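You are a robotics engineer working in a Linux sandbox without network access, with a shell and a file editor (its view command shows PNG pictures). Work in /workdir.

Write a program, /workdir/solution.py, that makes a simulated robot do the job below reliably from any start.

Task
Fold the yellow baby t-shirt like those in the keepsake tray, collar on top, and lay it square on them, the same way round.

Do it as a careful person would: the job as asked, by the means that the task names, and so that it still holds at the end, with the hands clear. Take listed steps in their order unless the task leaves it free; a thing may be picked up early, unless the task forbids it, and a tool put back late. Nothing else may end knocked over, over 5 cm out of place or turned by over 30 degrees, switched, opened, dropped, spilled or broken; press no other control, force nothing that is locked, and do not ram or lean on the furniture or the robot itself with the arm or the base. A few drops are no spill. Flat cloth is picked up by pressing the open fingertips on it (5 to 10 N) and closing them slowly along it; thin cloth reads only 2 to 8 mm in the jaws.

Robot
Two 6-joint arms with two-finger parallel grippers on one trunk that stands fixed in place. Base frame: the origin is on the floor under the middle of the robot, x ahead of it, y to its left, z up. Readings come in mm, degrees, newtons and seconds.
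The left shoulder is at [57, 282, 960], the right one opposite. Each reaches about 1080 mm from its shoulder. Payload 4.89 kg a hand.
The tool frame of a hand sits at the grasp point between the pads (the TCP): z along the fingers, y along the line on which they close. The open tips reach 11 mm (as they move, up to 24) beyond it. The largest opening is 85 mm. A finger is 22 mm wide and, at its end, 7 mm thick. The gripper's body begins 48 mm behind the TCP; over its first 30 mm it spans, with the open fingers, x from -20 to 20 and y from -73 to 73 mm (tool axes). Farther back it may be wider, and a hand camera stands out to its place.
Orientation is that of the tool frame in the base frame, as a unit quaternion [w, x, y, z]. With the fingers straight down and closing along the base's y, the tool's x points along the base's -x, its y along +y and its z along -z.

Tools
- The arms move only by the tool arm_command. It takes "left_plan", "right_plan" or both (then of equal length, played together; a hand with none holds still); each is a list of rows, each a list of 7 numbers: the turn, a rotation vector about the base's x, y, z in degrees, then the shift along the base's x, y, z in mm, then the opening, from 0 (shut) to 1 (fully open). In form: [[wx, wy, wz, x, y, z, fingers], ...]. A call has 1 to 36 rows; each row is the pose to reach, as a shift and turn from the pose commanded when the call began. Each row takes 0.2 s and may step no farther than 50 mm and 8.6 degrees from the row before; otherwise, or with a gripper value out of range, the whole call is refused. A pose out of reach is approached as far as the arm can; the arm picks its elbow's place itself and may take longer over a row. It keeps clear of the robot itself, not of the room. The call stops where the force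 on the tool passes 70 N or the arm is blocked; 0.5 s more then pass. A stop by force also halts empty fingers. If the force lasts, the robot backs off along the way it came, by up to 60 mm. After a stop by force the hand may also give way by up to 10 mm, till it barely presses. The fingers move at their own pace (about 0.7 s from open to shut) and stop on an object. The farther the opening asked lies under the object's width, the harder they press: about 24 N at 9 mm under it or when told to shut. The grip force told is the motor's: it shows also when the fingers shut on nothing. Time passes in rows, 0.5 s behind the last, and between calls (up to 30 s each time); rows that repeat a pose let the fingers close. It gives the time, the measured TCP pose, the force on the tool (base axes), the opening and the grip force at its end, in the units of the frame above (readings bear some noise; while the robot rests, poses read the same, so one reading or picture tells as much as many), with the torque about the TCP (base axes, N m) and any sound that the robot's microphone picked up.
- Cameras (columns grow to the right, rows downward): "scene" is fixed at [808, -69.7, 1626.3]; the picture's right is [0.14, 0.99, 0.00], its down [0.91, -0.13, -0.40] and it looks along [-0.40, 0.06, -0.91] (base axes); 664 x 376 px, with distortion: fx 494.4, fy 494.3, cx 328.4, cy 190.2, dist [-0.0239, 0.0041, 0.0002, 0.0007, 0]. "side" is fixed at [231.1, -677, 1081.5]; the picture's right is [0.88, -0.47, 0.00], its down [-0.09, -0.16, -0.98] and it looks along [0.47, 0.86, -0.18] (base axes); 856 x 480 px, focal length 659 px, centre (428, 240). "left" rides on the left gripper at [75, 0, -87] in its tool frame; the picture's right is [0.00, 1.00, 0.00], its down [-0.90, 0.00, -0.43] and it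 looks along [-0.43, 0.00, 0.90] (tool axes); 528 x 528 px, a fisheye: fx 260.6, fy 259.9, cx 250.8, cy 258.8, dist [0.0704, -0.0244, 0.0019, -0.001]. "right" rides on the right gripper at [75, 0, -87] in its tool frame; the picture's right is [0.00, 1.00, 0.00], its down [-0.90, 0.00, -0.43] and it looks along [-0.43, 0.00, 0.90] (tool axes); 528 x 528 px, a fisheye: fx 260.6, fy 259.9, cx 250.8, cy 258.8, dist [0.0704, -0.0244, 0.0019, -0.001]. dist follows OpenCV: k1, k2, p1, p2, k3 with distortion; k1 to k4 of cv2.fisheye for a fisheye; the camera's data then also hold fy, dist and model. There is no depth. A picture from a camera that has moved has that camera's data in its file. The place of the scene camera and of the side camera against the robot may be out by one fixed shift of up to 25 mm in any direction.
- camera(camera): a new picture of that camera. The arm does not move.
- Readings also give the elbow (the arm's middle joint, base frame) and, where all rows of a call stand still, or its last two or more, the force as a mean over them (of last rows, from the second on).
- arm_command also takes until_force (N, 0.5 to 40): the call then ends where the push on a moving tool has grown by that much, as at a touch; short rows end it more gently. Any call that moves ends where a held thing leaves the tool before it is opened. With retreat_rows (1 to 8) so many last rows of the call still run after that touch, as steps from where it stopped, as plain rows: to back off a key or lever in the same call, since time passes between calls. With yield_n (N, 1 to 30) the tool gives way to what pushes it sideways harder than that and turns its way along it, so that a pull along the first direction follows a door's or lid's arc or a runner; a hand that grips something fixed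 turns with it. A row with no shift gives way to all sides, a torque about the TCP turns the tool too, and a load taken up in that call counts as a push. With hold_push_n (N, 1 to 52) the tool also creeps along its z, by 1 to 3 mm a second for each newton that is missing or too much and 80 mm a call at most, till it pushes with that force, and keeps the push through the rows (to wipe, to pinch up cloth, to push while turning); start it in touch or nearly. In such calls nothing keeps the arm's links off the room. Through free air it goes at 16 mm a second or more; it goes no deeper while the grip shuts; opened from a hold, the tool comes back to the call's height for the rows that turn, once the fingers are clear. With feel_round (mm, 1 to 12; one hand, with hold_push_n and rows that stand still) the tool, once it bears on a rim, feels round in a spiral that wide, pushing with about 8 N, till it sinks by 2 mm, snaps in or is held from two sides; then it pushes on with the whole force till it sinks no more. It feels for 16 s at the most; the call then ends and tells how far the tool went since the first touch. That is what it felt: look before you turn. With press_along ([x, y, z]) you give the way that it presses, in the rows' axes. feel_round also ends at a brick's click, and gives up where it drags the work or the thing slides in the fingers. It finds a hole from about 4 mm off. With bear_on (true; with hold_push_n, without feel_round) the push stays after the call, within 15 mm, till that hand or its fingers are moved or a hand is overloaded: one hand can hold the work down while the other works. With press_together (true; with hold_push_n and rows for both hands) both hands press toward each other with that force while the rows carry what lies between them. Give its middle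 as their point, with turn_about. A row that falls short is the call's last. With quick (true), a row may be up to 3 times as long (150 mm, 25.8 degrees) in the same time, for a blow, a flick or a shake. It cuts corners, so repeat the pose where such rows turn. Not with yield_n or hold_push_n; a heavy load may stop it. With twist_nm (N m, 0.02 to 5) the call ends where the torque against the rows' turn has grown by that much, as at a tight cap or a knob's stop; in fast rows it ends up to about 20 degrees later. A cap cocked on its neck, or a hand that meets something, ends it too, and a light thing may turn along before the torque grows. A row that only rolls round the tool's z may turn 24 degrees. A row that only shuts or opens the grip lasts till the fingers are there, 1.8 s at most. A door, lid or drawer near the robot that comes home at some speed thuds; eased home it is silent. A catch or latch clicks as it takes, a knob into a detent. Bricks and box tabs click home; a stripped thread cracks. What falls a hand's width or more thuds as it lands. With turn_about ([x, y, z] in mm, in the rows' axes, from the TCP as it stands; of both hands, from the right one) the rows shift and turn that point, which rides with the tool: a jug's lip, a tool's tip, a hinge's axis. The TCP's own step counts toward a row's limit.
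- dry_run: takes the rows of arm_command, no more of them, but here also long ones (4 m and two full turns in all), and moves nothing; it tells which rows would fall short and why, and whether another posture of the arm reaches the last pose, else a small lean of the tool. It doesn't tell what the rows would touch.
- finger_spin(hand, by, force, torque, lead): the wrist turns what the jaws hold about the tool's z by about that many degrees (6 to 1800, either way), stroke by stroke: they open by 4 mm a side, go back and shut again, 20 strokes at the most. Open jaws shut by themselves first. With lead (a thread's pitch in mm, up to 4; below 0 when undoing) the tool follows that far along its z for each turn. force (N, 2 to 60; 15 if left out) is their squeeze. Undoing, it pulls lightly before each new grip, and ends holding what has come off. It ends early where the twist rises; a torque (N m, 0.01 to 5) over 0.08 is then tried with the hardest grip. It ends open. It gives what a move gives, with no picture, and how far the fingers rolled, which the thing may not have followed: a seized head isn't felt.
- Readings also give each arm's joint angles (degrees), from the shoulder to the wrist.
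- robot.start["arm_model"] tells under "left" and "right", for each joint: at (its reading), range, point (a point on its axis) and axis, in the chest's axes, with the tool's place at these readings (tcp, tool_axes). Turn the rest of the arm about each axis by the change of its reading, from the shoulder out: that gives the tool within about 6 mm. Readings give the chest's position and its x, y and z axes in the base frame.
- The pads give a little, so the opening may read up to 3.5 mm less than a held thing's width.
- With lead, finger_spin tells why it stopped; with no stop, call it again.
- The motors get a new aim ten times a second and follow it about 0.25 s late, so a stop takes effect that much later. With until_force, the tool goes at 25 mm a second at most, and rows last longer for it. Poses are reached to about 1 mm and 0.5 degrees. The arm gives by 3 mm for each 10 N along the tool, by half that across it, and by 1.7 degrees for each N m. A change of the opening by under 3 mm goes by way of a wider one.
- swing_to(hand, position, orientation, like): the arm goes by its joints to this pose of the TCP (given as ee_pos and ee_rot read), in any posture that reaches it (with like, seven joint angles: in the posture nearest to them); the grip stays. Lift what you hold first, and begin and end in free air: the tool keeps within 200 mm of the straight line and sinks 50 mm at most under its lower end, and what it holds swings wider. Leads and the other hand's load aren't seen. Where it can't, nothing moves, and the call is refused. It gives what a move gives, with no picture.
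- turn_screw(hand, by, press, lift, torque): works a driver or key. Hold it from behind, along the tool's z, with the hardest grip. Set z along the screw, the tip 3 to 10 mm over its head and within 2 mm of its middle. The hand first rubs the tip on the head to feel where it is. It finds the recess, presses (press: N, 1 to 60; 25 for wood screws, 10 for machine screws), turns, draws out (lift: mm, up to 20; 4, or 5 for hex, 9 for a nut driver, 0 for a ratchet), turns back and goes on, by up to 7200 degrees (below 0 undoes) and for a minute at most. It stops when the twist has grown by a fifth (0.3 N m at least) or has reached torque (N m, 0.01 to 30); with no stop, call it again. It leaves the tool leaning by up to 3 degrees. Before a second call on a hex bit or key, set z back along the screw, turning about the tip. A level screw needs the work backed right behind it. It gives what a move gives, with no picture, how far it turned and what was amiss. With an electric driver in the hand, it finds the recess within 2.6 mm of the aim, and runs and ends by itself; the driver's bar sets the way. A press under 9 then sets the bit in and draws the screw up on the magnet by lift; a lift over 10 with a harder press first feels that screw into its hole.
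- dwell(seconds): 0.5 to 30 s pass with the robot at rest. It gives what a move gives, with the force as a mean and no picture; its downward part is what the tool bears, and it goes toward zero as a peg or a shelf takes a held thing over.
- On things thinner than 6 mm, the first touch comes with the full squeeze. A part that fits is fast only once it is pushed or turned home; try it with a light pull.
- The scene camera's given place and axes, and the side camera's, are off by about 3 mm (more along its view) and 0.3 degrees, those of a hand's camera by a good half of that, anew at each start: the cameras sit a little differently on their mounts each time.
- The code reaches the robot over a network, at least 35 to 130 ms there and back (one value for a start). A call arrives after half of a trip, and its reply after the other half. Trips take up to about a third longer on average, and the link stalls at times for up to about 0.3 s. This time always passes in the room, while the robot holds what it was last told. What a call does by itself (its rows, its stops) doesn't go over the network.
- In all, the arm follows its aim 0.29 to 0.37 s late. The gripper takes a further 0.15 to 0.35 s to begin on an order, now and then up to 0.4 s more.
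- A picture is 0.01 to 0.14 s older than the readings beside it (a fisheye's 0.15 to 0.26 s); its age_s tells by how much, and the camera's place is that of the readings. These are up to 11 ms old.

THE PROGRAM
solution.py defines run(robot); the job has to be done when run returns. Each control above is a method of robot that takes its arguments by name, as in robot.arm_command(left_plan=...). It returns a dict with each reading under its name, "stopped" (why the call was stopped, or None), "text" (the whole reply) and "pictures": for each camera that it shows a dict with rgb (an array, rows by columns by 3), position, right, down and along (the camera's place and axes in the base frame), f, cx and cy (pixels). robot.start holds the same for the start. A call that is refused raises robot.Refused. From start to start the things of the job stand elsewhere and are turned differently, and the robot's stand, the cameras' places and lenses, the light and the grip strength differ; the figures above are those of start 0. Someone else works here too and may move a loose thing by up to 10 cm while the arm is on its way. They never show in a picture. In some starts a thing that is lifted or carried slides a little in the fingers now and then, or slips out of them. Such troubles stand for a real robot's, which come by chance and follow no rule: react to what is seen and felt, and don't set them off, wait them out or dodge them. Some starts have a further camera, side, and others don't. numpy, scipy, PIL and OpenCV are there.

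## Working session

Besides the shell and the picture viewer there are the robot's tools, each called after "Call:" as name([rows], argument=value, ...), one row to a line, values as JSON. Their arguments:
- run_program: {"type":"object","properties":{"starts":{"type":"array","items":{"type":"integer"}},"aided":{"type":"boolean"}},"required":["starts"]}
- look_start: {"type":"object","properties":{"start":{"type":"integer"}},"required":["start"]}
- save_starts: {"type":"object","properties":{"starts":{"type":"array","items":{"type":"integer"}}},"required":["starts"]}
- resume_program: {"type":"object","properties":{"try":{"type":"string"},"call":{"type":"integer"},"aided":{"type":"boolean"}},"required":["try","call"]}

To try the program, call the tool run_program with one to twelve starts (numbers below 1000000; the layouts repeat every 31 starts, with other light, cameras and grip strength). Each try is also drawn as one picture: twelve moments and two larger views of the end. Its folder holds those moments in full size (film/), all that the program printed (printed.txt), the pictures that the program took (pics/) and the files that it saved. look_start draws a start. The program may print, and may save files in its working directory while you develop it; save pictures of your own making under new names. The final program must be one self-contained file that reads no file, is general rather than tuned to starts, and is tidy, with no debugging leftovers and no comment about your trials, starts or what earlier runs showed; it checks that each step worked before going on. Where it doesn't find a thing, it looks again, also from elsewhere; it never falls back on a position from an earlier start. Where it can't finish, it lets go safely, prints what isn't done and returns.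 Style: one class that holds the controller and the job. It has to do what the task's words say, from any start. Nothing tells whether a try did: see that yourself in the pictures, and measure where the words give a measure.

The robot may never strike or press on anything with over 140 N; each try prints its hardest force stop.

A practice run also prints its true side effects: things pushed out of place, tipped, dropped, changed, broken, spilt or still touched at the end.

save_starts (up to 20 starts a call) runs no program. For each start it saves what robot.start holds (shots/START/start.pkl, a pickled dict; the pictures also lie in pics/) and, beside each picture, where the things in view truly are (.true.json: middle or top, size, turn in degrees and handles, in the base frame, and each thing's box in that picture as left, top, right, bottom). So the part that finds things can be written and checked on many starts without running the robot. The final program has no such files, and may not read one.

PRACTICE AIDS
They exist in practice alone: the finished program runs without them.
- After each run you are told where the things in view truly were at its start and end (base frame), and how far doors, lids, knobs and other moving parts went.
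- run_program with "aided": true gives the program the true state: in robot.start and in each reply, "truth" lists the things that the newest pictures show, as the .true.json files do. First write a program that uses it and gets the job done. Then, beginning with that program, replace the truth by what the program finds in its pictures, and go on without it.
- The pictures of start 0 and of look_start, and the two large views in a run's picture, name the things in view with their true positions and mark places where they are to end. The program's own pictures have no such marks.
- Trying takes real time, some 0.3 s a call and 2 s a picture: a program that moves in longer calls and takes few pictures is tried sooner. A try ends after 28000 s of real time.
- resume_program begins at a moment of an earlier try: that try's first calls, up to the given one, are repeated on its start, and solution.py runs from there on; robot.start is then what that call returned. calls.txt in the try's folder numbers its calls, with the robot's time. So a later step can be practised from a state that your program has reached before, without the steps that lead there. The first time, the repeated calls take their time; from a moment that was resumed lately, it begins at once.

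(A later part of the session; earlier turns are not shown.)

View /workdir/pics/m_scene.png

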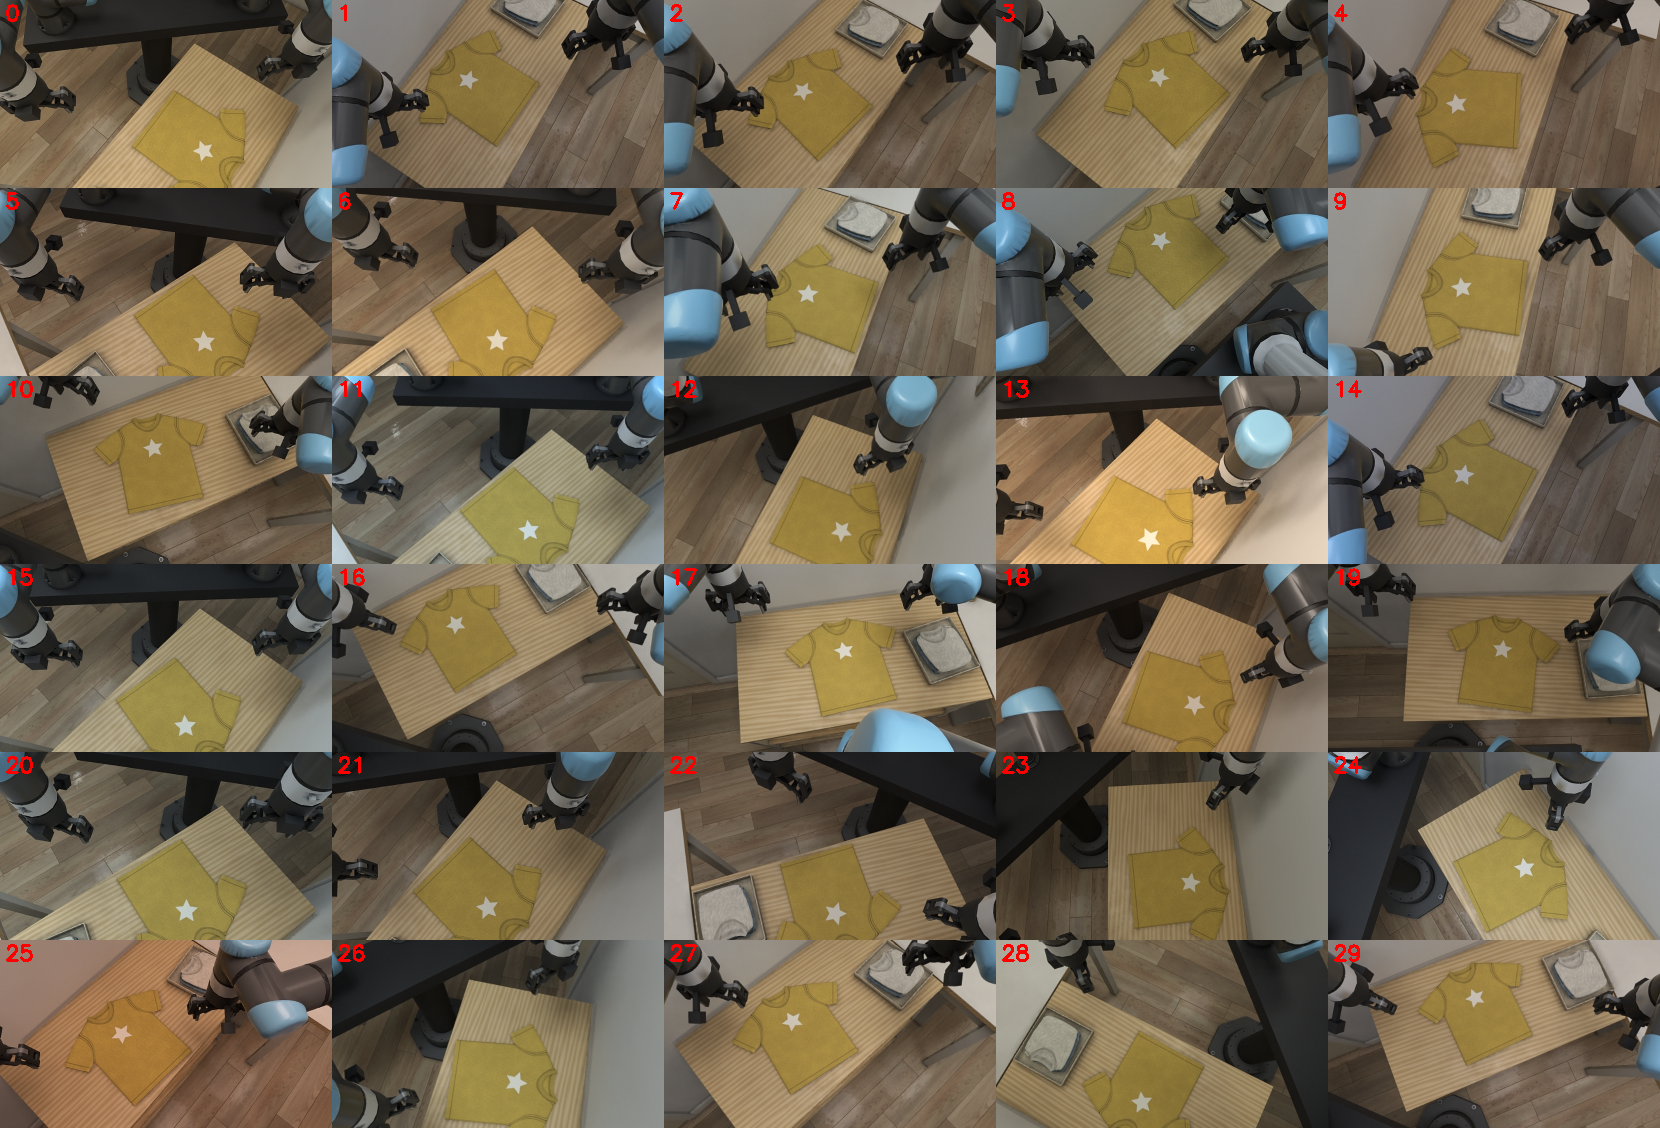

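View /workdir/pics/m_right.png

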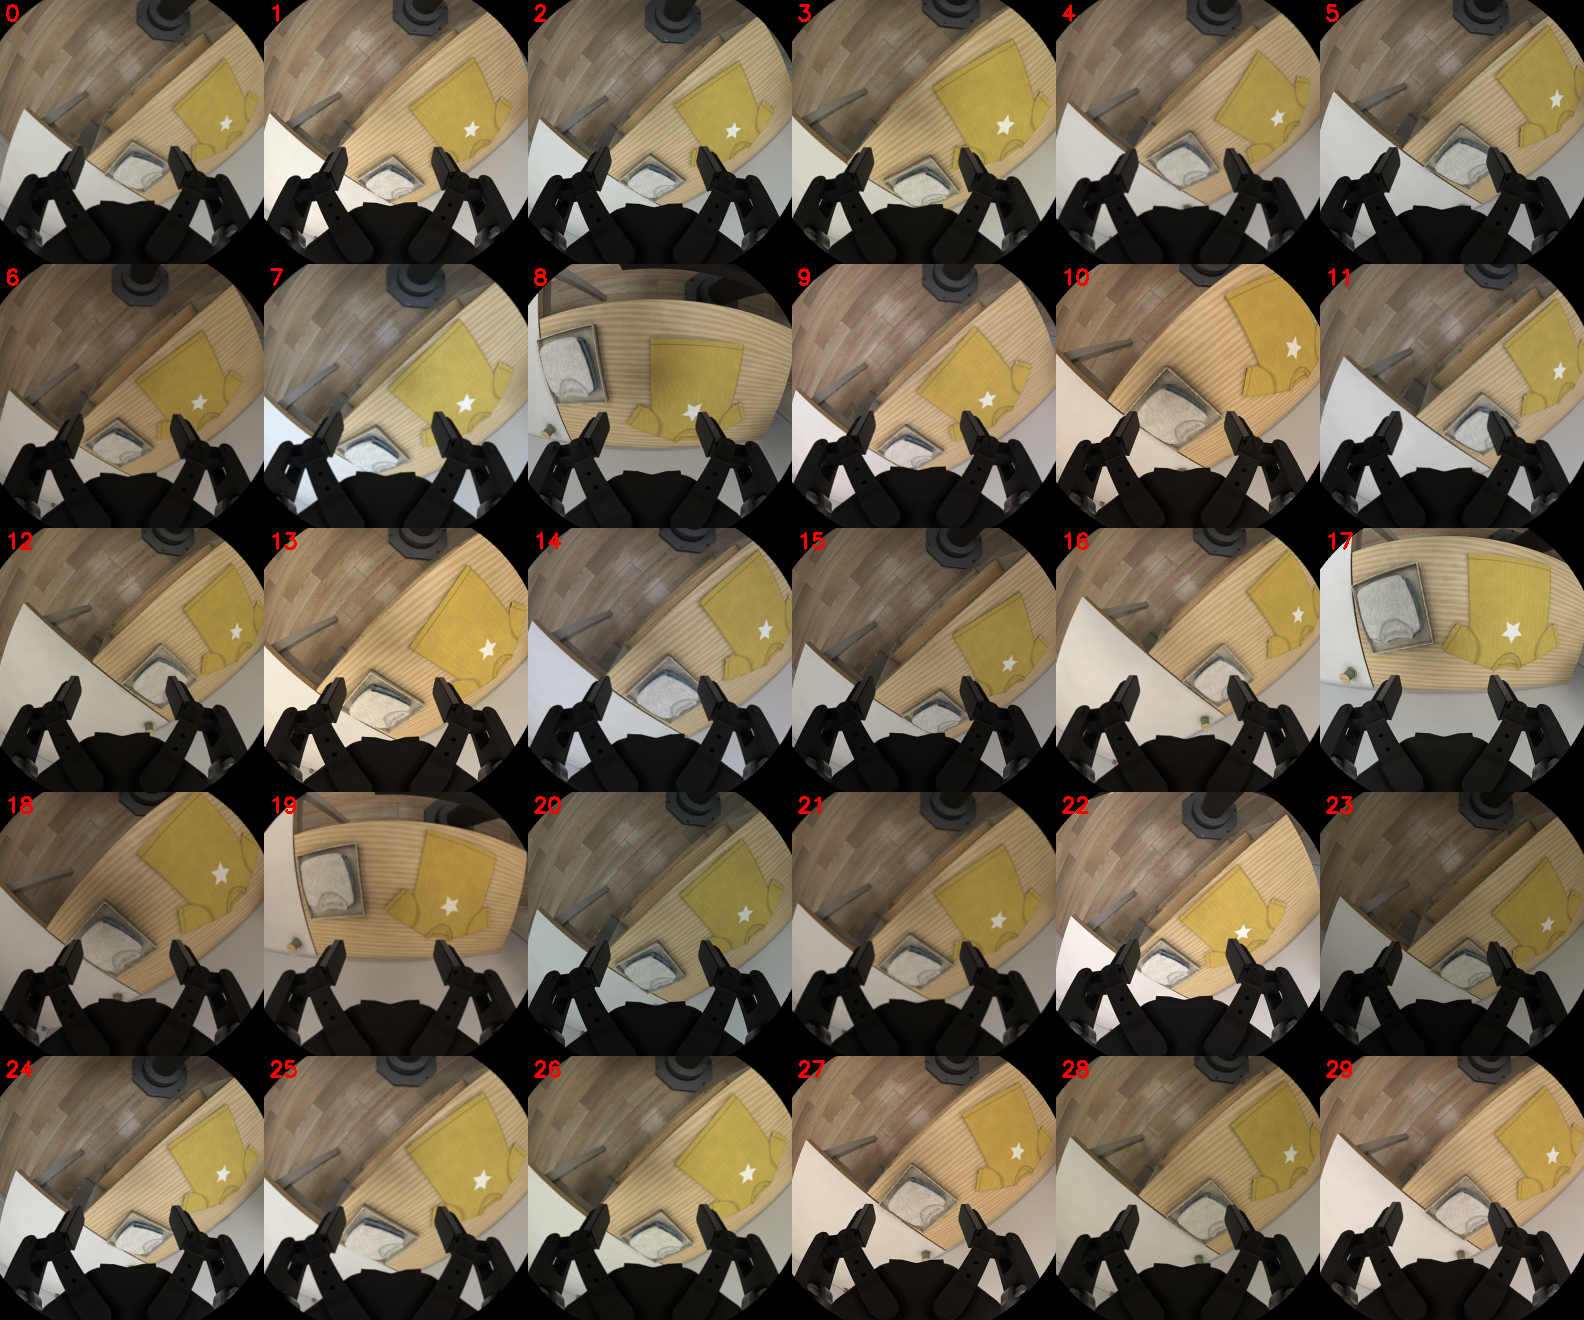

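```bash
cd /workdir; python3 -c "
import pickle,cv2,numpy as np
def g(s,c): return pickle.load(open(f'shots/{s}/start.pkl','rb'))['pictures'][c]['rgb'][:,:,::-1]
a=cv2.resize(g(17,'scene')[60:280,200:664],None,fx=3,fy=3,interpolation=cv2.INTER_CUBIC)
b=cv2.resize(g(17,'side'),None,fx=1392/856,fy=1392/856,interpolation=cv2.INTER_CUBIC)
cv2.imwrite('pics/a.png',np.vstack([a,b[:,:a.shape[1]]]))
"
```

```text
(no output)
```

View /workdir/pics/a.png

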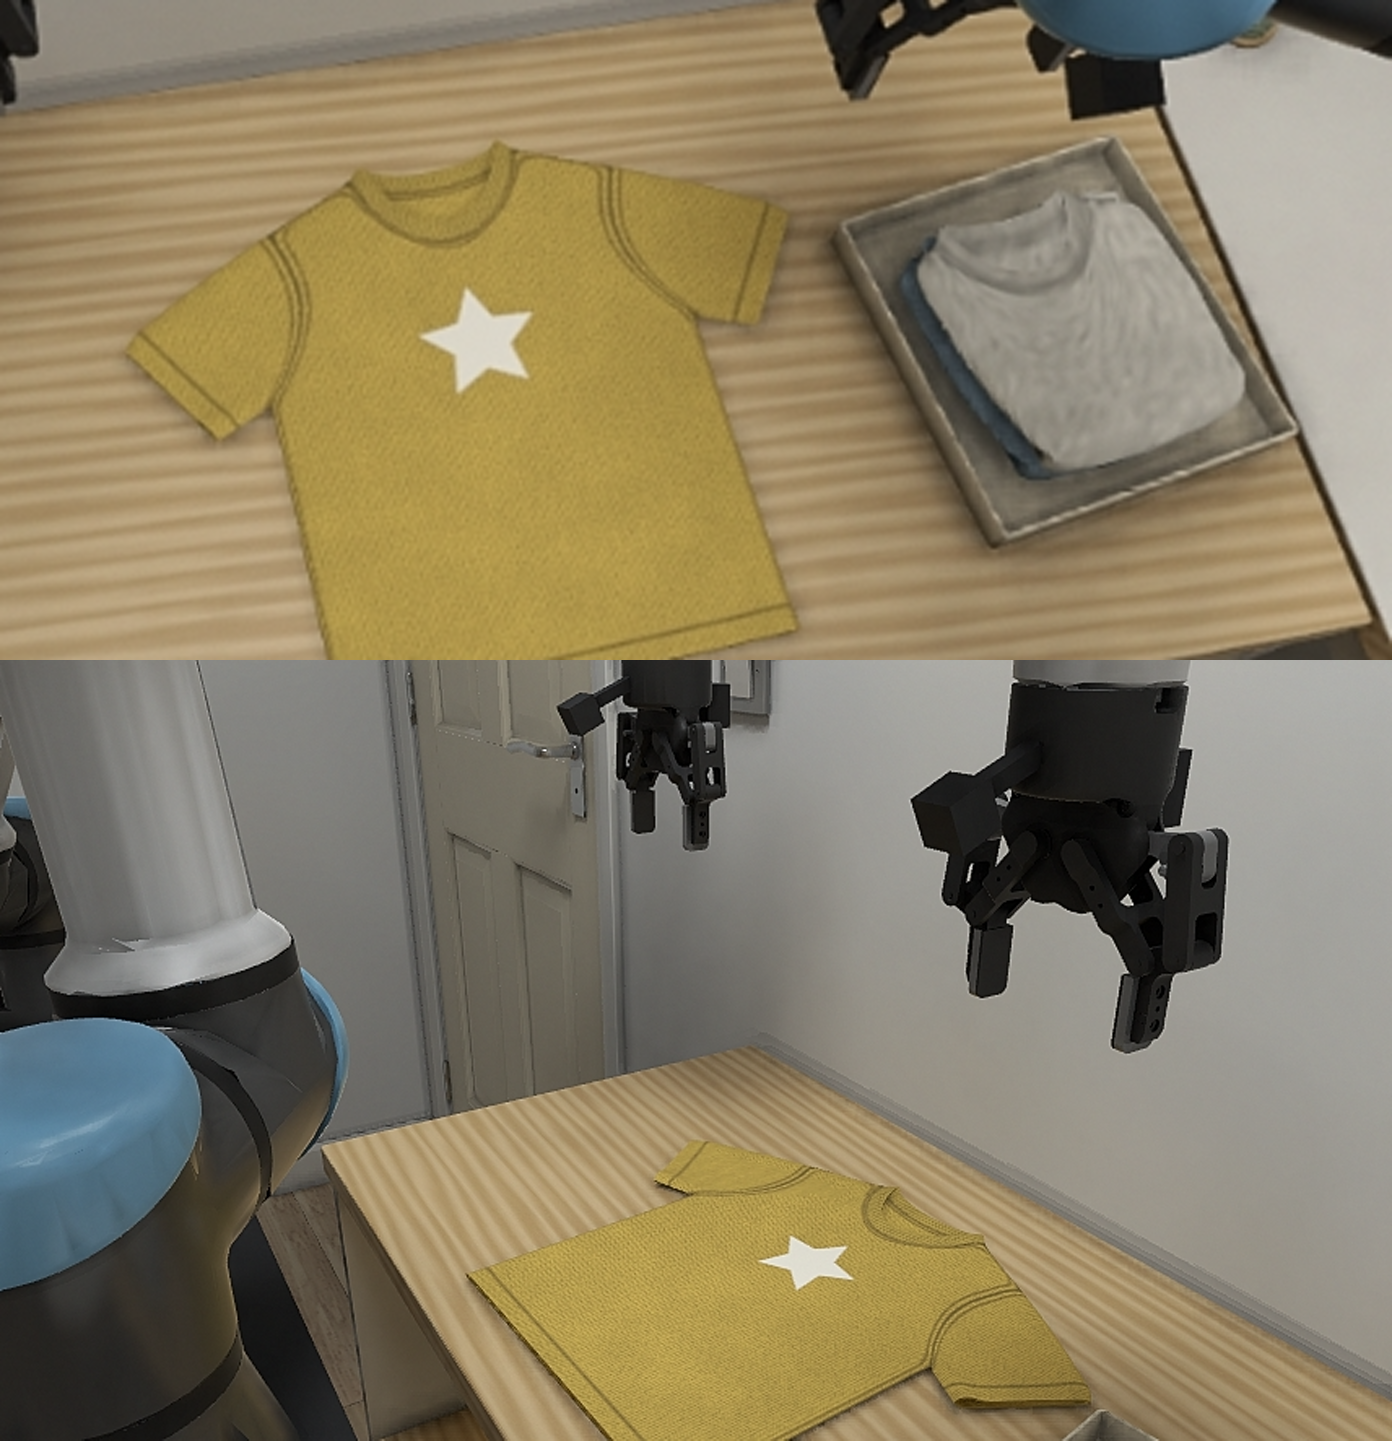

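Call:
look_start(start=17)

```text
t: 0.0
left_ee_pos: [556.6, -64.2, 1021.2]
left_ee_rot: [0.0, 0.0, 1.0, 0.0]
left_ft_force: [-0.1, 0.3, -0.9]
left_torque: [0.01, 0.0, 0.01]
left_opening: 85.3
left_grasp_force: 0.0
left_joint angles: [33.1, 27.4, 0.0, 73.5, 100.9, 90.0, 33.2]
left_elbow: [220.8, 305.8, 1337.3]
right_ee_pos: [502.1, -545.1, 1015.7]
right_ee_rot: [0.001, 0.0, 1.0, 0.0]
right_ft_force: [-0.1, 1.2, -1.3]
right_torque: [0.02, 0.01, 0.0]
right_opening: 85.3
right_grasp_force: 0.0
right_joint angles: [-32.8, -4.3, 0.0, 113.1, 108.8, 90.0, -32.8]
right_elbow: [36.6, -395.3, 1381.5]
chest position: [0.0, -0.1, 960.1]
chest axes: [[1.0, 0.0004, 0.0], [-0.0004, 1.0, 0.0], [0.0, 0.0, 1.0]]
pictures: runs/003_start17/pics/000_scene.png, runs/003_start17/pics/000_right.png, runs/003_start17/pics/000_left.png, runs/003_start17/pics/000_side.png
```

View /workdir/runs/003_start17/pics/000_scene.png

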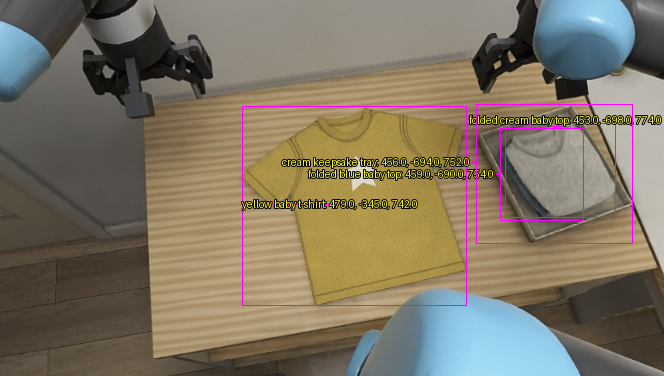

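```bash
mkdir -p /workdir/dev && cd /workdir && cat > dev/base.py <<'EOF'
import time, os, pickle
import numpy as np, cv2
from scipy.spatial.transform import Rotation as Rot, Slerp
HANDS=('left','right')
DOWN=Rot.from_quat([0,1,0,0])
def ori(yaw,tilt=None):
    r=Rot.from_euler('z',yaw,degrees=True)*DOWN
    return r if tilt is None else Rot.from_rotvec(tilt,degrees=True)*r
class Dev:
    def __init__(s,robot):
        s.r=robot; s.last=robot.start; s.t0=time.time()
        s.grip={h:(1.0 if s.last[h+'_opening']>80 else 0.0 if s.last[h+'_opening']<15 else s.last[h+'_opening']/85) for h in HANDS}
    def pos(s,h): return np.array(s.last[h+'_ee_pos'],float)
    def rot(s,h):
        w,x,y,z=s.last[h+'_ee_rot']; return Rot.from_quat([x,y,z,w])
    def log(s,tag):
        L=s.last
        print(f"[{time.time()-s.t0:6.1f}] {tag} t={L['t']} stop={L['stopped']}",*[f"{h[0]}:{L[h+'_ee_pos']} F{L[h+'_ft_force']} o{L[h+'_opening']} g{L[h+'_grasp_force']}" for h in HANDS],flush=True)
    def cmd(s,tag,**kw):
        s.last=s.r.arm_command(**kw)
        for h in HANDS:
            if h+'_plan' in kw: s.grip[h]=kw[h+'_plan'][-1][6]
        s.log(tag); return s.last
    def path(s,tag,way,step=45,hold=0,**kw):
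        """way: {hand:[(pos,rot|None,grip|None),...]}"""
        n=len(next(iter(way.values())))
        cur={h:(s.pos(h),s.rot(h),s.grip[h]) for h in way}; rows={h:[] for h in way}
        for i in range(n):
            nxt={}
            k=1
            for h in way:
                p,r,g=way[h][i]; p0,r0,g0=cur[h]
                nxt[h]=(p0 if p is None else np.array(p,float),r0 if r is None else r,g0 if g is None else g)
                k=max(k,int(np.ceil(np.linalg.norm(nxt[h][0]-p0)/step-1e-6)),int(np.ceil(np.degrees((nxt[h][1]*r0.inv()).magnitude())/8)))
            for h in way:
                p0,r0,g0=cur[h]; p,r,g=nxt[h]; rv=(r*r0.inv()).as_rotvec()
                for j in range(1,k+1):
                    f=j/k; rows[h].append((p0+(p-p0)*f,Rot.from_rotvec(rv*f)*r0,g0+(g-g0)*f))
            cur=nxt
        for h in way: rows[h]+= [rows[h][-1]]*hold
        N=len(next(iter(rows.values())))
        for a in range(0,N,36):
            plans={}
            for h in way:
                p0,r0=s.pos(h),s.rot(h)
                plans[h+'_plan']=[[*map(float,(r*r0.inv()).as_rotvec(degrees=True)),*map(float,p-p0),float(np.clip(g,0,1))] for p,r,g in rows[h][a:a+36]]
            s.cmd(tag,**plans,**kw)
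            if s.last['stopped']: break
        return s.last
    def look(s,*cams):
        out={}
        for c in cams:
            r=s.r.camera(camera=c); out[c]=r['pictures'][c]
            for t in (r.get('truth') or []):
                if isinstance(t,dict) and 'yellow' in t['name'] and c==cams[0]: print('   truth',{k:v for k,v in t.items() if k not in('name','box')})
        return out
def thing(rep,word):
    T=rep['truth']
    if isinstance(T,dict): T=T['things']
    return next(t for t in T if word in t['name'])
EOF
cat > dev/e1.py <<'EOF'
def run(robot):
    D=Dev(robot)
    print(os.getcwd(), os.listdir('.'), os.path.exists('/workdir/dev/base.py'))
    print(robot.start['truth'])
    sh=thing(robot.start,'yellow'); oc=np.array(sh['own_corners'])[:,:2]
    hem=(oc[0]+oc[1])/2; d=np.array(sh['neck'][:2])-hem; d/=np.linalg.norm(d); l=np.array([-d[1],d[0]]); yaw=np.degrees(np.arctan2(d[1],d[0]))
    P=lambda u,v,z: np.array([*(hem+u*l+v*d),z])
    D.path('over',{'left':[(P(95,310,800),ori(yaw-90),0.4)],'right':[(P(-95,310,800),ori(yaw+90),0.4)]})
    print(D.last['text']); print(list(D.last['pictures']))
    D.look('side','scene','left','right')
    for h,u in(('left',95),('right',-95)):
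        D.path('touch',{h:[(P(u,310,775),None,None)]})
        D.path('touch',{h:[(P(u,310,745),None,None)]},step=3,until_force=4)
        print(D.last['text'])
    rows=[[0,0,0,0,0,0,g] for g in [.4,.4,.4,.35,.3,.25,.2,.15,.1,.05,0,0,0,0]]
    D.cmd('pinch',left_plan=rows,right_plan=rows,hold_push_n=7)
    print(D.last['text'])
    D.look('side','left')
    D.path('lift',{'left':[(P(95,300,830),None,None)],'right':[(P(-95,300,830),None,None)]},step=20)
    D.look('side','left')
    D.path('lift',{'left':[(P(95,200,1000),None,None),(P(95,200,1130),None,None)],'right':[(P(-95,200,1000),None,None),(P(-95,200,1130),None,None)]},step=25)
    D.look('side','scene','left')
EOF
cat dev/base.py dev/e1.py > solution.py
```

```text
(no output)
```

Call:
run_program(starts=[0], aided=true)

```text
start 0: the program ran to its end; ended at 25 s after 19 calls; force stops 0; side effects: keep tee is still touched; picture: runs/004_start0/film.png
truly, at the start (base frame, mm): yellow baby t-shirt middle [641.0, 64.0, 742.0], its own corners (two of the hem, then the upper outer ends) [[418.0, 24.0, 742.0], [614.0, -161.0, 744.0], [853.0, -15.0, 743.0], [549.0, 271.0, 743.0]], the middle of its top edge [751.0, 181.0, 742.0], 100% lying open; folded cream baby top middle [877.0, -264.0, 774.0], turned -34.0 degrees; folded blue baby top middle [876.0, -254.0, 754.0], turned -36.0 degrees; cream keepsake tray middle [877.0, -259.0, 752.0], turned -35.0 degrees
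truly, at the end (base frame, mm): yellow baby t-shirt middle [649.0, 76.0, 987.0], its own corners (two of the hem, then the upper outer ends) [[540.0, 121.0, 814.0], [727.0, -17.0, 811.0], [753.0, -47.0, 1027.0], [580.0, 215.0, 1047.0]], the middle of its top edge [670.0, 95.0, 1096.0], 17% lying open
hest axes: [[1.0, 0.0, 0.0], [0.0, 1.0, 0.0], [0.0, 0.0, 1.0]]
stopped in row 6 (right hand): the force on the tool changed by as much as was asked; the commanded pose now lies on the row's line, as far along as the tool got
[ 130.8] pinch t=19.9 stop=None l:[660.7, 222.8, 766.3] F[-0.4, 0.0, 5.6] o6.3 g5.2 r:[797.4, 92.9, 766.2] F[-0.9, -0.8, 8.0] o3.7 g24.0
t: 19.9
left_ee_pos: [660.7, 222.8, 766.3]
left_ee_rot: [0.001, 0.368, 0.93, -0.002]
left_ft_force: [-0.4, 0.0, 5.6]
left_mean force: [-0.76, -0.43, 6.87]
left_torque: [0.01, 0.06, -0.02]
left_opening: 6.3
left_grasp_force: 5.2
left_joint angles: [5.8, 37.0, 0.0, 101.0, 138.0, 89.8, -37.4]
left_elbow: [312.7, 387.1, 1297.5]
right_ee_pos: [797.4, 92.9, 766.2]
right_ee_rot: [0.001, 0.929, -0.369, 0.003]
right_ft_force: [-0.9, -0.8, 8.0]
right_mean force: [-0.74, -0.36, 6.88]
right_torque: [-0.06, 0.05, -0.01]
right_opening: 3.7
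right_grasp_force: 24.0
right_joint angles: [26.3, 72.2, 0.0, 29.8, 102.1, 90.3, -110.4]
right_elbow: [421.2, -233.4, 1086.9]
left joints allow a turn about the tool's z of: [130.0, -210.0]
right joints allow a turn about the tool's z of: [280.0, -60.0]
chest position: [-0.2, -0.0, 960.1]
chest axes: [[1.0, 0.0, 0.0004], [0.0, 1.0, 0.0001], [-0.0004, -0.0001, 1.0]]
   truth {'centre': [650.0, 74.0, 743.0], 'corners': [[428.0, 36.0, 742.0], [623.0, -149.0, 744.0], [862.0, -1.0, 744.0], [555.0, 281.0, 743.0]], 'top_z': 758.0, 'own_corners': [[428.0, 36.0, 742.0], [623.0, -149.0, 744.0], [862.0, -1.0, 744.0], [567.0, 281.0, 745.0]], 'lies_open': 1.0, 'neck': [749.0, 180.0, 742.0]}
[ 145.8] lift t=21.5 stop=None l:[653.6, 215.3, 825.8] F[-0.2, 0.3, 0.6] o5.5 g2.8 r:[791.1, 84.2, 825.5] F[-0.5, 0.0, -0.3] o3.7 g23.6
   truth {'centre': [653.0, 76.0, 757.0], 'corners': [[433.0, 41.0, 742.0], [628.0, -144.0, 744.0], [865.0, 2.0, 746.0], [588.0, 284.0, 745.0]], 'top_z': 813.0, 'own_corners': [[433.0, 41.0, 742.0], [628.0, -144.0, 744.0], [863.0, 11.0, 754.0], [596.0, 281.0, 754.0]], 'lies_open': 0.9, 'neck': [738.0, 166.0, 789.0]}
[ 170.7] lift t=25.3 stop=None l:[584.2, 142.4, 1132.1] F[0.4, 0.2, 0.0] o5.5 g2.7 r:[722.3, 13.6, 1129.1] F[-0.4, -0.4, -0.3] o3.7 g23.9
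   truth {'centre': [648.0, 75.0, 987.0], 'corners': [[537.0, 171.0, 1008.0], [741.0, -47.0, 1016.0], [780.0, 12.0, 990.0], [580.0, 218.0, 1036.0]], 'top_z': 1118.0, 'own_corners': [[537.0, 117.0, 815.0], [725.0, -21.0, 811.0], [753.0, -47.0, 1027.0], [579.0, 216.0, 1047.0]], 'lies_open': 0.18, 'neck': [670.0, 95.0, 1096.0]}
```

```bash
cd /workdir; ls runs/004_start0 runs/004_start0/*/; cat runs/004_start0/calls.txt | cut -c1-150; head -c 6000 runs/004_start0/printed.txt | cut -c1-260
```

```text
runs/004_start0:
calls.txt
film
film.png
pics
printed.txt
solution.py

runs/004_start0/film/:
00_0s.png
01_5s.png
02_5s.png
03_10s.png
04_10s.png
05_20s.png
06_20s.png
07_25s.png
08_25s.png
09_25s.png
10_25s.png
11_25s.png

runs/004_start0/pics/:
000_left.json
000_left.png
000_right.json
000_right.png
000_scene.json
000_scene.png
000_side.json
000_side.png
002_side.json
002_side.png
003_scene.json
003_scene.png
004_left.json
004_left.png
005_right.json
005_right.png
013_side.json
013_side.png
014_left.json
014_left.png
016_side.json
016_side.png
017_left.json
017_left.png
020_side.json
020_side.png
021_scene.json
021_scene.png
022_left.json
022_left.png
1 4.5 s arm_command
2 4.6 s camera
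3 4.6 s camera
4 4.7 s camera
5 4.7 s camera
6 5.6 s arm_command
7 7.4 s arm_command
8 8.3 s arm_command
9 10.1 s arm_command
10 19.9 s arm_command
11 19.9 s camera
12 19.9 s camera
13 21.5 s arm_command
14 21.5 s camera
15 21.6 s camera
16 25.3 s arm_command
17 25.4 s camera
18 25.4 s camera
19 25.4 s camera
/workdir/runs/004_start0 ['.link', 'solution.py', 'printed.txt', 'pics'] True
[{'name': 'yellow baby t-shirt', 'centre': [641.0, 64.0, 742.0], 'corners': [[418.0, 24.0, 742.0], [614.0, -161.0, 744.0], [853.0, -15.0, 743.0], [549.0, 271.0, 743.0]], 'top_z': 749.0, 'own_corners': [[418.0, 24.0, 742.0], [614.0, -161.0, 744.0], [853.0, -15.
[   3.6] over t=4.5 stop=None l:[659.2, 221.4, 800.0] F[0.1, -1.2, -0.2] o34.3 g0.0 r:[798.3, 93.1, 801.5] F[-0.3, 0.1, 0.1] o33.6 g0.0
t: 4.5
left_ee_pos: [659.2, 221.4, 800.0]
left_ee_rot: [0.0, 0.367, 0.93, 0.0]
left_ft_force: [0.1, -1.2, -0.2]
left_torque: [0.02, 0.02, 0.0]
left_opening: 34.3
left_grasp_force: 0.0
left_joint angles: [6.1, 33.6, 0.0, 100.5, 134.0, 90.1, -36.9]
left_elbow: [294.1, 388.1, 1312.0]
right_ee_pos: [798.3, 93.1, 801.5]
right_ee_rot: [0.001, 0.93, -0.368, 0.001]
right_ft_force: [-0.3, 0.1, 0.1]
right_torque: [-0.02, 0.0, 0.0]
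right_opening: 33.6
right_grasp_force: 0.0
right_joint angles: [26.3, 70.8, 0.0, 27.3, 98.1, 90.1, -110.5]
right_elbow: [417.4, -237.3, 1096.8]
left joints allow a turn about the tool's z of: [130.0, -210.0]
right joints allow a turn about the tool's z of: [280.0, -60.0]
chest position: [0.1, 0.1, 960.1]
chest axes: [[1.0, 0.0, 0.0], [0.0, 1.0, 0.0], [0.0, 0.0, 1.0]]
[]
   truth {'centre': [641.0, 64.0, 742.0], 'corners': [[418.0, 24.0, 742.0], [614.0, -161.0, 744.0], [853.0, -15.0, 743.0], [549.0, 271.0, 743.0]], 'top_z': 749.0, 'own_corners': [[418.0, 24.0, 742.0], [614.0, -161.0, 744.0], [853.0, -15.0, 743.0], [549.0, 271.
[   9.6] touch t=5.6 stop=None l:[658.4, 222.6, 774.7] F[-0.1, 0.1, -0.7] o34.3 g0.1 r:[798.3, 92.9, 801.4] F[-0.4, -0.5, -1.0] o33.6 g0.0
[  17.4] touch t=7.4 stop=stopped in row 6 (left hand): the force on the tool changed by as much as was asked; the commanded pose now lies on the row's line, as far along as the tool got l:[660.3, 223.5, 765.6] F[-0.7, 0.2, 1.6] o34.3 g0.5 r:[798.2, 92.8, 801.
t: 7.4
left_ee_pos: [660.3, 223.5, 765.6]
left_ee_rot: [0.0, 0.367, 0.93, 0.0]
left_ft_force: [-0.7, 0.2, 1.6]
left_torque: [-0.02, 0.03, -0.03]
left_opening: 34.3
left_grasp_force: 0.5
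left_joint angles: [5.9, 37.0, 0.0, 101.1, 138.0, 90.0, -37.2]
left_elbow: [313.4, 386.1, 1299.7]
right_ee_pos: [798.2, 92.8, 801.4]
right_ee_rot: [0.001, 0.929, -0.369, 0.0]
right_ft_force: [0.7, 0.4, -0.2]
right_torque: [0.01, 0.01, -0.02]
right_opening: 33.6
right_grasp_force: 0.1
right_joint angles: [26.2, 70.8, 0.0, 27.5, 98.2, 90.1, -110.4]
right_elbow: [415.2, -238.2, 1099.5]
left joints allow a turn about the tool's z of: [130.0, -210.0]
chest position: [0.1, 0.1, 960.1]
chest axes: [[1.0, 0.0, 0.0], [0.0, 1.0, 0.0], [0.0, 0.0, 1.0]]
stopped in row 6 (left hand): the force on the tool changed by as much as was asked; the commanded pose now lies on the row's line, as far along as the tool got
[  22.8] touch t=8.3 stop=None l:[660.3, 223.5, 765.6] F[-0.6, -0.1, 2.3] o34.3 g0.2 r:[798.1, 92.1, 772.7] F[0.5, -0.7, 0.3] o33.6 g0.1
[  34.0] touch t=10.1 stop=stopped in row 6 (right hand): the force on the tool changed by as much as was asked; the commanded pose now lies on the row's line, as far along as the tool got l:[660.1, 223.5, 766.0] F[0.9, 0.0, 1.4] o34.3 g0.3 r:[797.9, 92.4, 765
t: 10.1
left_ee_pos: [660.1, 223.5, 766.0]
left_ee_rot: [0.0, 0.367, 0.93, 0.0]
left_ft_force: [0.9, 0.0, 1.4]
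left_torque: [-0.01, 0.03, 0.0]
left_opening: 34.3
left_grasp_force: 0.3
left_joint angles: [5.9, 36.9, 0.0, 101.1, 138.1, 90.0, -37.1]
left_elbow: [312.4, 385.7, 1297.9]
right_ee_pos: [797.9, 92.4, 765.5]
right_ee_rot: [0.002, 0.929, -0.369, 0.0]
right_ft_force: [-0.2, 0.6, 1.2]
right_torque: [-0.02, 0.02, -0.03]
right_opening: 33.9
right_grasp_force: 0.2
right_joint angles: [26.2, 72.5, 0.0, 29.3, 101.7, 90.1, -110.5]
right_elbow: [419.9, -233.9, 1086.3]
right joints allow a turn about the tool's z of: [280.0, -60.0]
chest position: [0.1, 0.1, 960.1]
chest axes: [[1.0, 0.0, 0.0], [0.0, 1.0, 0.0], [0.0, 0.0, 1.0]]
stopped in row 6 (right hand): the force on the tool changed by as much as was asked; the commanded pose now lies on the row's line, as far along as the tool got
[ 130.8] pinch t=19.9 stop=None l:[660.7, 222.8, 766.3] F[-0.4, 0.0, 5.6] o6.3 g5.2 r:[797.4, 92.9, 766.2] F[-0.9, -0.8, 8.0] o3.7 g24.0
t: 19.9
left_ee_pos: [660.7, 222.8, 766.3]
left_ee_rot: [0.001, 0.368, 0.93, -0.002]
left_ft_force: [-0.4, 0.0, 5.6]
left_mean force: [-0.76, -0.43, 6.87]
left_torque: [0.01, 0.06, -0.02]
left_opening: 6.3
left_grasp_force: 5.2
left_joint angles: [5.8, 37.0, 0.0, 101.0, 138.0, 89.8, -37.4]
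left_elbow: [312.7, 387.1, 1297.5]
right_ee_pos: [797.4, 92.9, 766.2]
right_ee_rot: [0.001, 0.929, -0.369, 0.003]
right_ft_force: [-0.9, -0.8, 8.0]
right_mean force: [-0.74, -0.36, 6.88]
right_torque: [-0.06, 0.05, -0.01]
right_opening: 3.7
right_grasp_force: 24.0
right_joint angles: [26.3, 72.2, 0.0, 29.8, 102.1, 90.3, -110.4]
right_elbow: [421.2, -233.4, 1086.9]
left joints allow a turn about the tool's z of: [130.0, -210.0]
right joints allow a turn about the tool's z of: [280.0, -60.0]
chest position: [-0.2, -0.0, 960.1]
chest axes: [[1.0, 0.0, 0.0004], [0.0, 1.0, 0.0001], [-0.0004, -0.0001, 1.0]]
   truth {'centre': [650.0, 74.0, 743.0], 'corners': [[428.0, 36.0, 742.0], [623.0, -149.0, 744.0], [862.0, -1.0, 744.0], [555.0, 281.0, 743.0]], 'top_z': 758.0, 'own_corners
```

View /workdir/runs/004_start0/film.png

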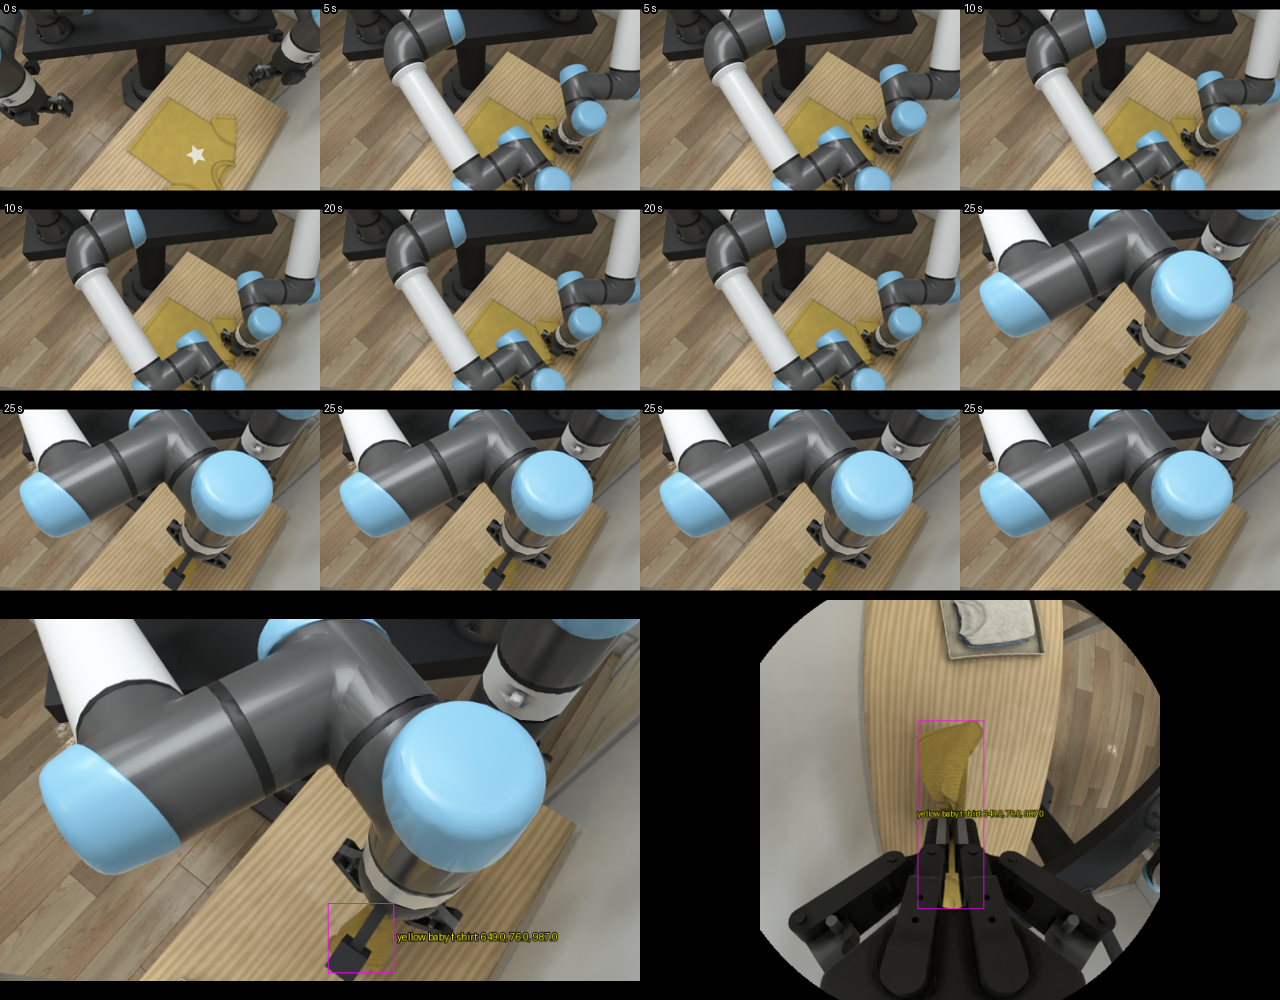

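```bash
cd /workdir; cat > dev/mont.py <<'EOF'
import sys,glob,cv2,numpy as np,os
def mont(files,out,cols=2,w=800):
    ims=[]
    for f in files:
        im=cv2.imread(f); h=int(im.shape[0]*w/im.shape[1]); im=cv2.resize(im,(w,h),interpolation=cv2.INTER_AREA if w<im.shape[1] else cv2.INTER_CUBIC)
        cv2.putText(im,os.path.basename(f)[:-4],(5,18),0,0.55,(0,0,255),2); ims.append(im)
    rows=[]
    for i in range(0,len(ims),cols):
        r=ims[i:i+cols]; H=max(x.shape[0] for x in r)
        r=[np.pad(x,((0,H-x.shape[0]),(0,0),(0,0))) for x in r]+[np.zeros((H,w,3),np.uint8)]*(cols-len(r))
        rows.append(np.hstack(r))
    cv2.imwrite(out,np.vstack(rows))
if __name__=='__main__':
    run=glob.glob(f'/workdir/runs/{int(sys.argv[1]):03d}_*')[0]; cols=int(sys.argv[2]); w=int(sys.argv[3])
    files=[]
    for p in sys.argv[4:]: files+=sorted(glob.glob(f'{run}/pics/{p}.png')) or sorted(glob.glob(f'{run}/{p}.png'))
    mont(files,'/workdir/pics/a.png',cols,w); print(len(files))
EOF
python3 dev/mont.py 4 2 700 013_side 016_side 020_side 003_scene 014_left 017_left
```

```text
6
```

View /workdir/pics/a.png

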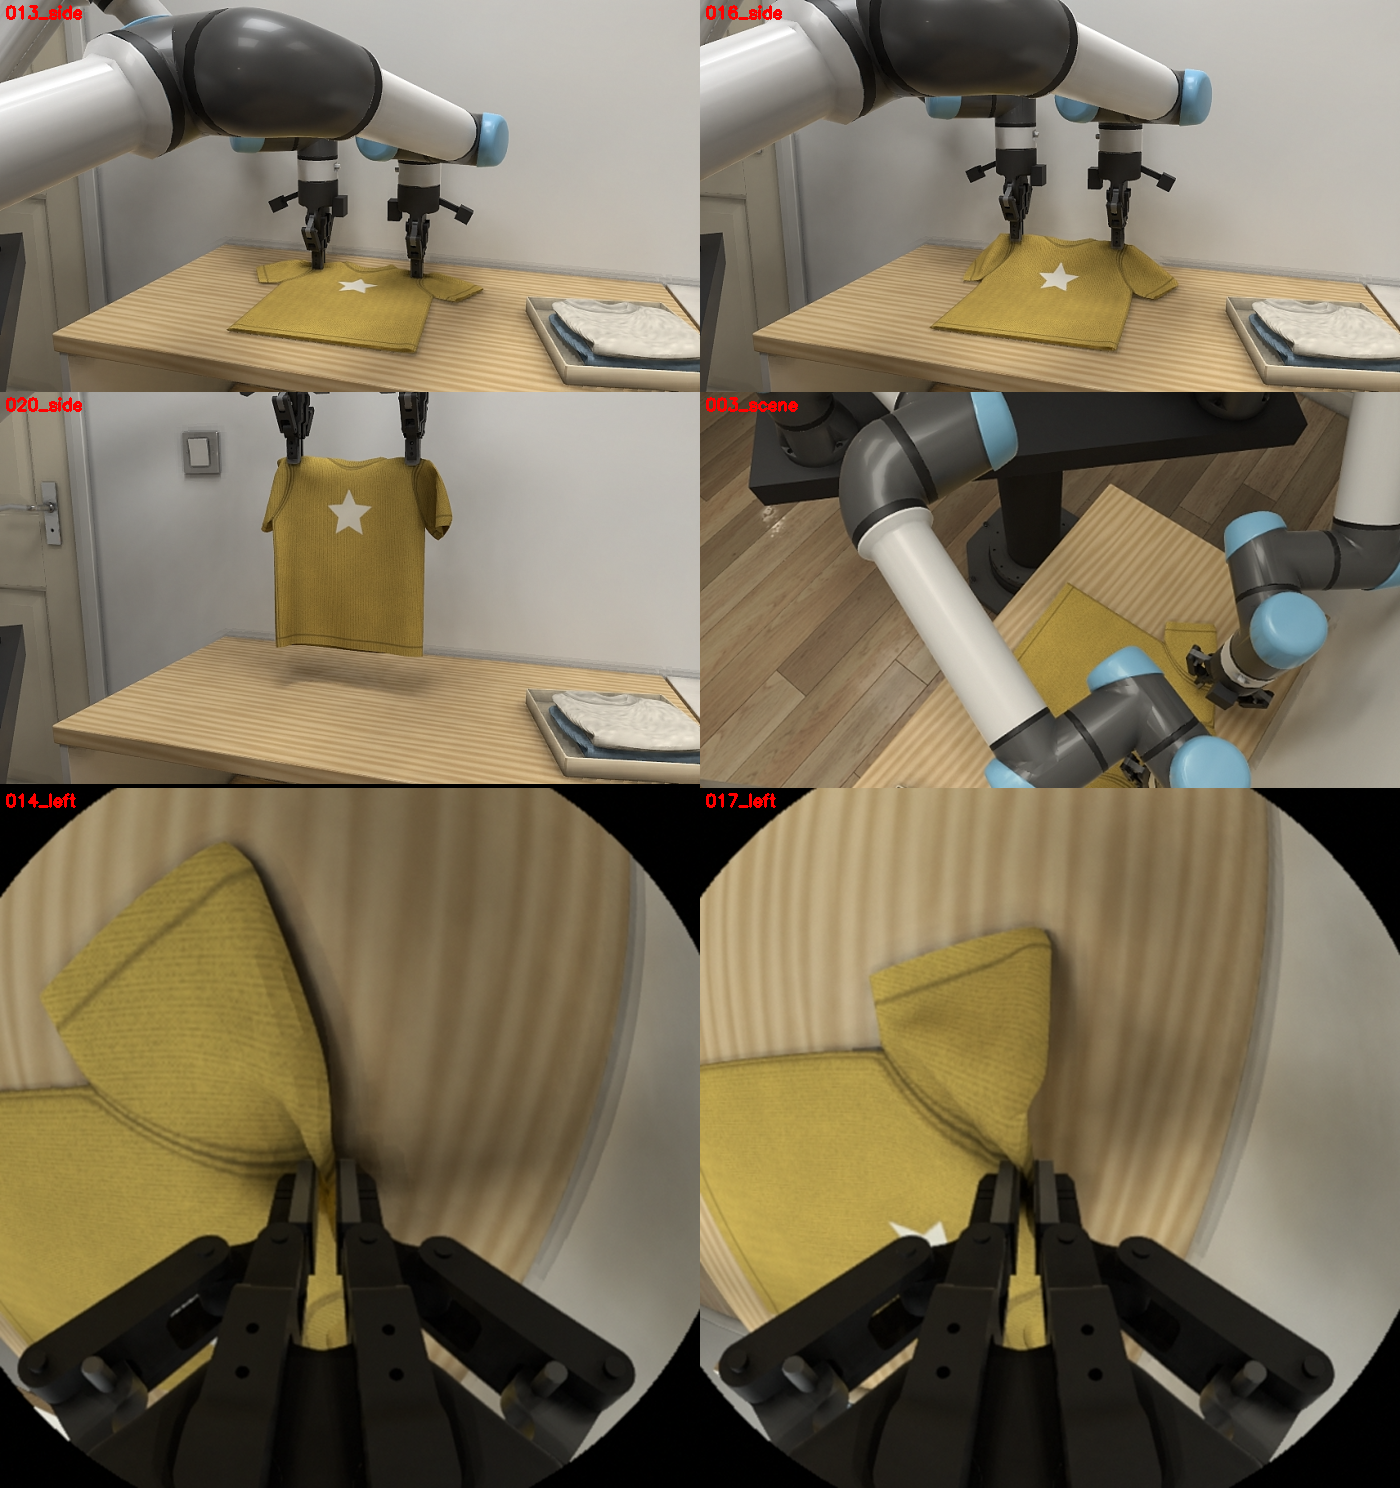

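```bash
cd /workdir; cat >> dev/base.py <<'EOF'
class Frame:
    def __init__(s,o,yaw):
        s.o=np.array(o[:2],float); s.yaw=yaw; a=np.radians(yaw); s.d=np.array([np.cos(a),np.sin(a)]); s.l=np.array([-s.d[1],s.d[0]])
    def __call__(s,u,v,z): return np.array([*(s.o+u*s.l+v*s.d),z])
    def uv(s,p): q=np.array(p[:2])-s.o; return np.array([q@s.l,q@s.d])
    def ori(s,dyaw=0,lean_u=0,lean_v=0):
        """lean_u>0: wrist towards +u; lean_v>0: wrist towards +v"""
        return ori(s.yaw+dyaw,np.array([*(-lean_u*s.d+lean_v*s.l),0]))
def shirt_frame(rep):
    sh=thing(rep,'yellow'); oc=np.array(sh['own_corners'])[:,:2]
    hem=(oc[0]+oc[1])/2; d=np.array(sh['neck'][:2])-hem
    return Frame(hem,np.degrees(np.arctan2(d[1],d[0])))
def pinch(D,hands,g0,push=7):
    rows=[[0,0,0,0,0,0,g] for g in [g0,g0,g0,g0*.66,g0*.33,0,0]]
    D.cmd('pinch',**{h+'_plan':rows for h in hands},hold_push_n=push)
def tr(D,F):
    try:
        sh=thing(D.r.camera(camera='side'),'yellow')
        print('  TRUE own',[(*F.uv(c).round().tolist(),c[2]) for c in sh['own_corners']],'neck',F.uv(sh['neck']).round(),sh['neck'][2],'corners',[F.uv(c).round().tolist() for c in sh['corners']],'top',sh['top_z'],'open',sh['lies_open'],flush=True)
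    except Exception as e: print('no truth',e)
EOF
cat > dev/e2.py <<'EOF'
def under(D,F,side,u0,g0=0.35,vs=(305,30),lean=0,extra=10):
    V=dict(zip(HANDS,vs))
    W=lambda pts:{h:[(F(side*(u0+du),V[h],z),F.ori(0,side*ln),g) for du,z,ln,g in pts] for h in HANDS}
    D.path('over',W([(0,830,0,g0),(0,769,0,g0)]))
    pinch(D,HANDS,g0)
    D.path('lift',W([(-10,790,0,0),(-60,855,0,0),(-130,900,0,0)]),step=25)
    tr(D,F)
    D.path('lay',W([(-100,880,lean/2,0),(-55,825,lean,0)]),step=20)
    tr(D,F)
    D.path('lay',W([(-20,785,lean,0),(extra,772,lean,0)]),step=15)
    tr(D,F)
    D.path('open',W([(extra,772,lean,0.3),(extra+15,830,lean,0.3),(extra+15,950,0,g0)]))
    tr(D,F)
def run(robot):
    D=Dev(robot); F=shirt_frame(robot.start)
    under(D,F,1,81)
    D.look('left','right')
    under(D,F,-1,81,extra=-10)
    D.look('left','right')
EOF
cat dev/base.py dev/e2.py > solution.py
```

```text
(no output)
```

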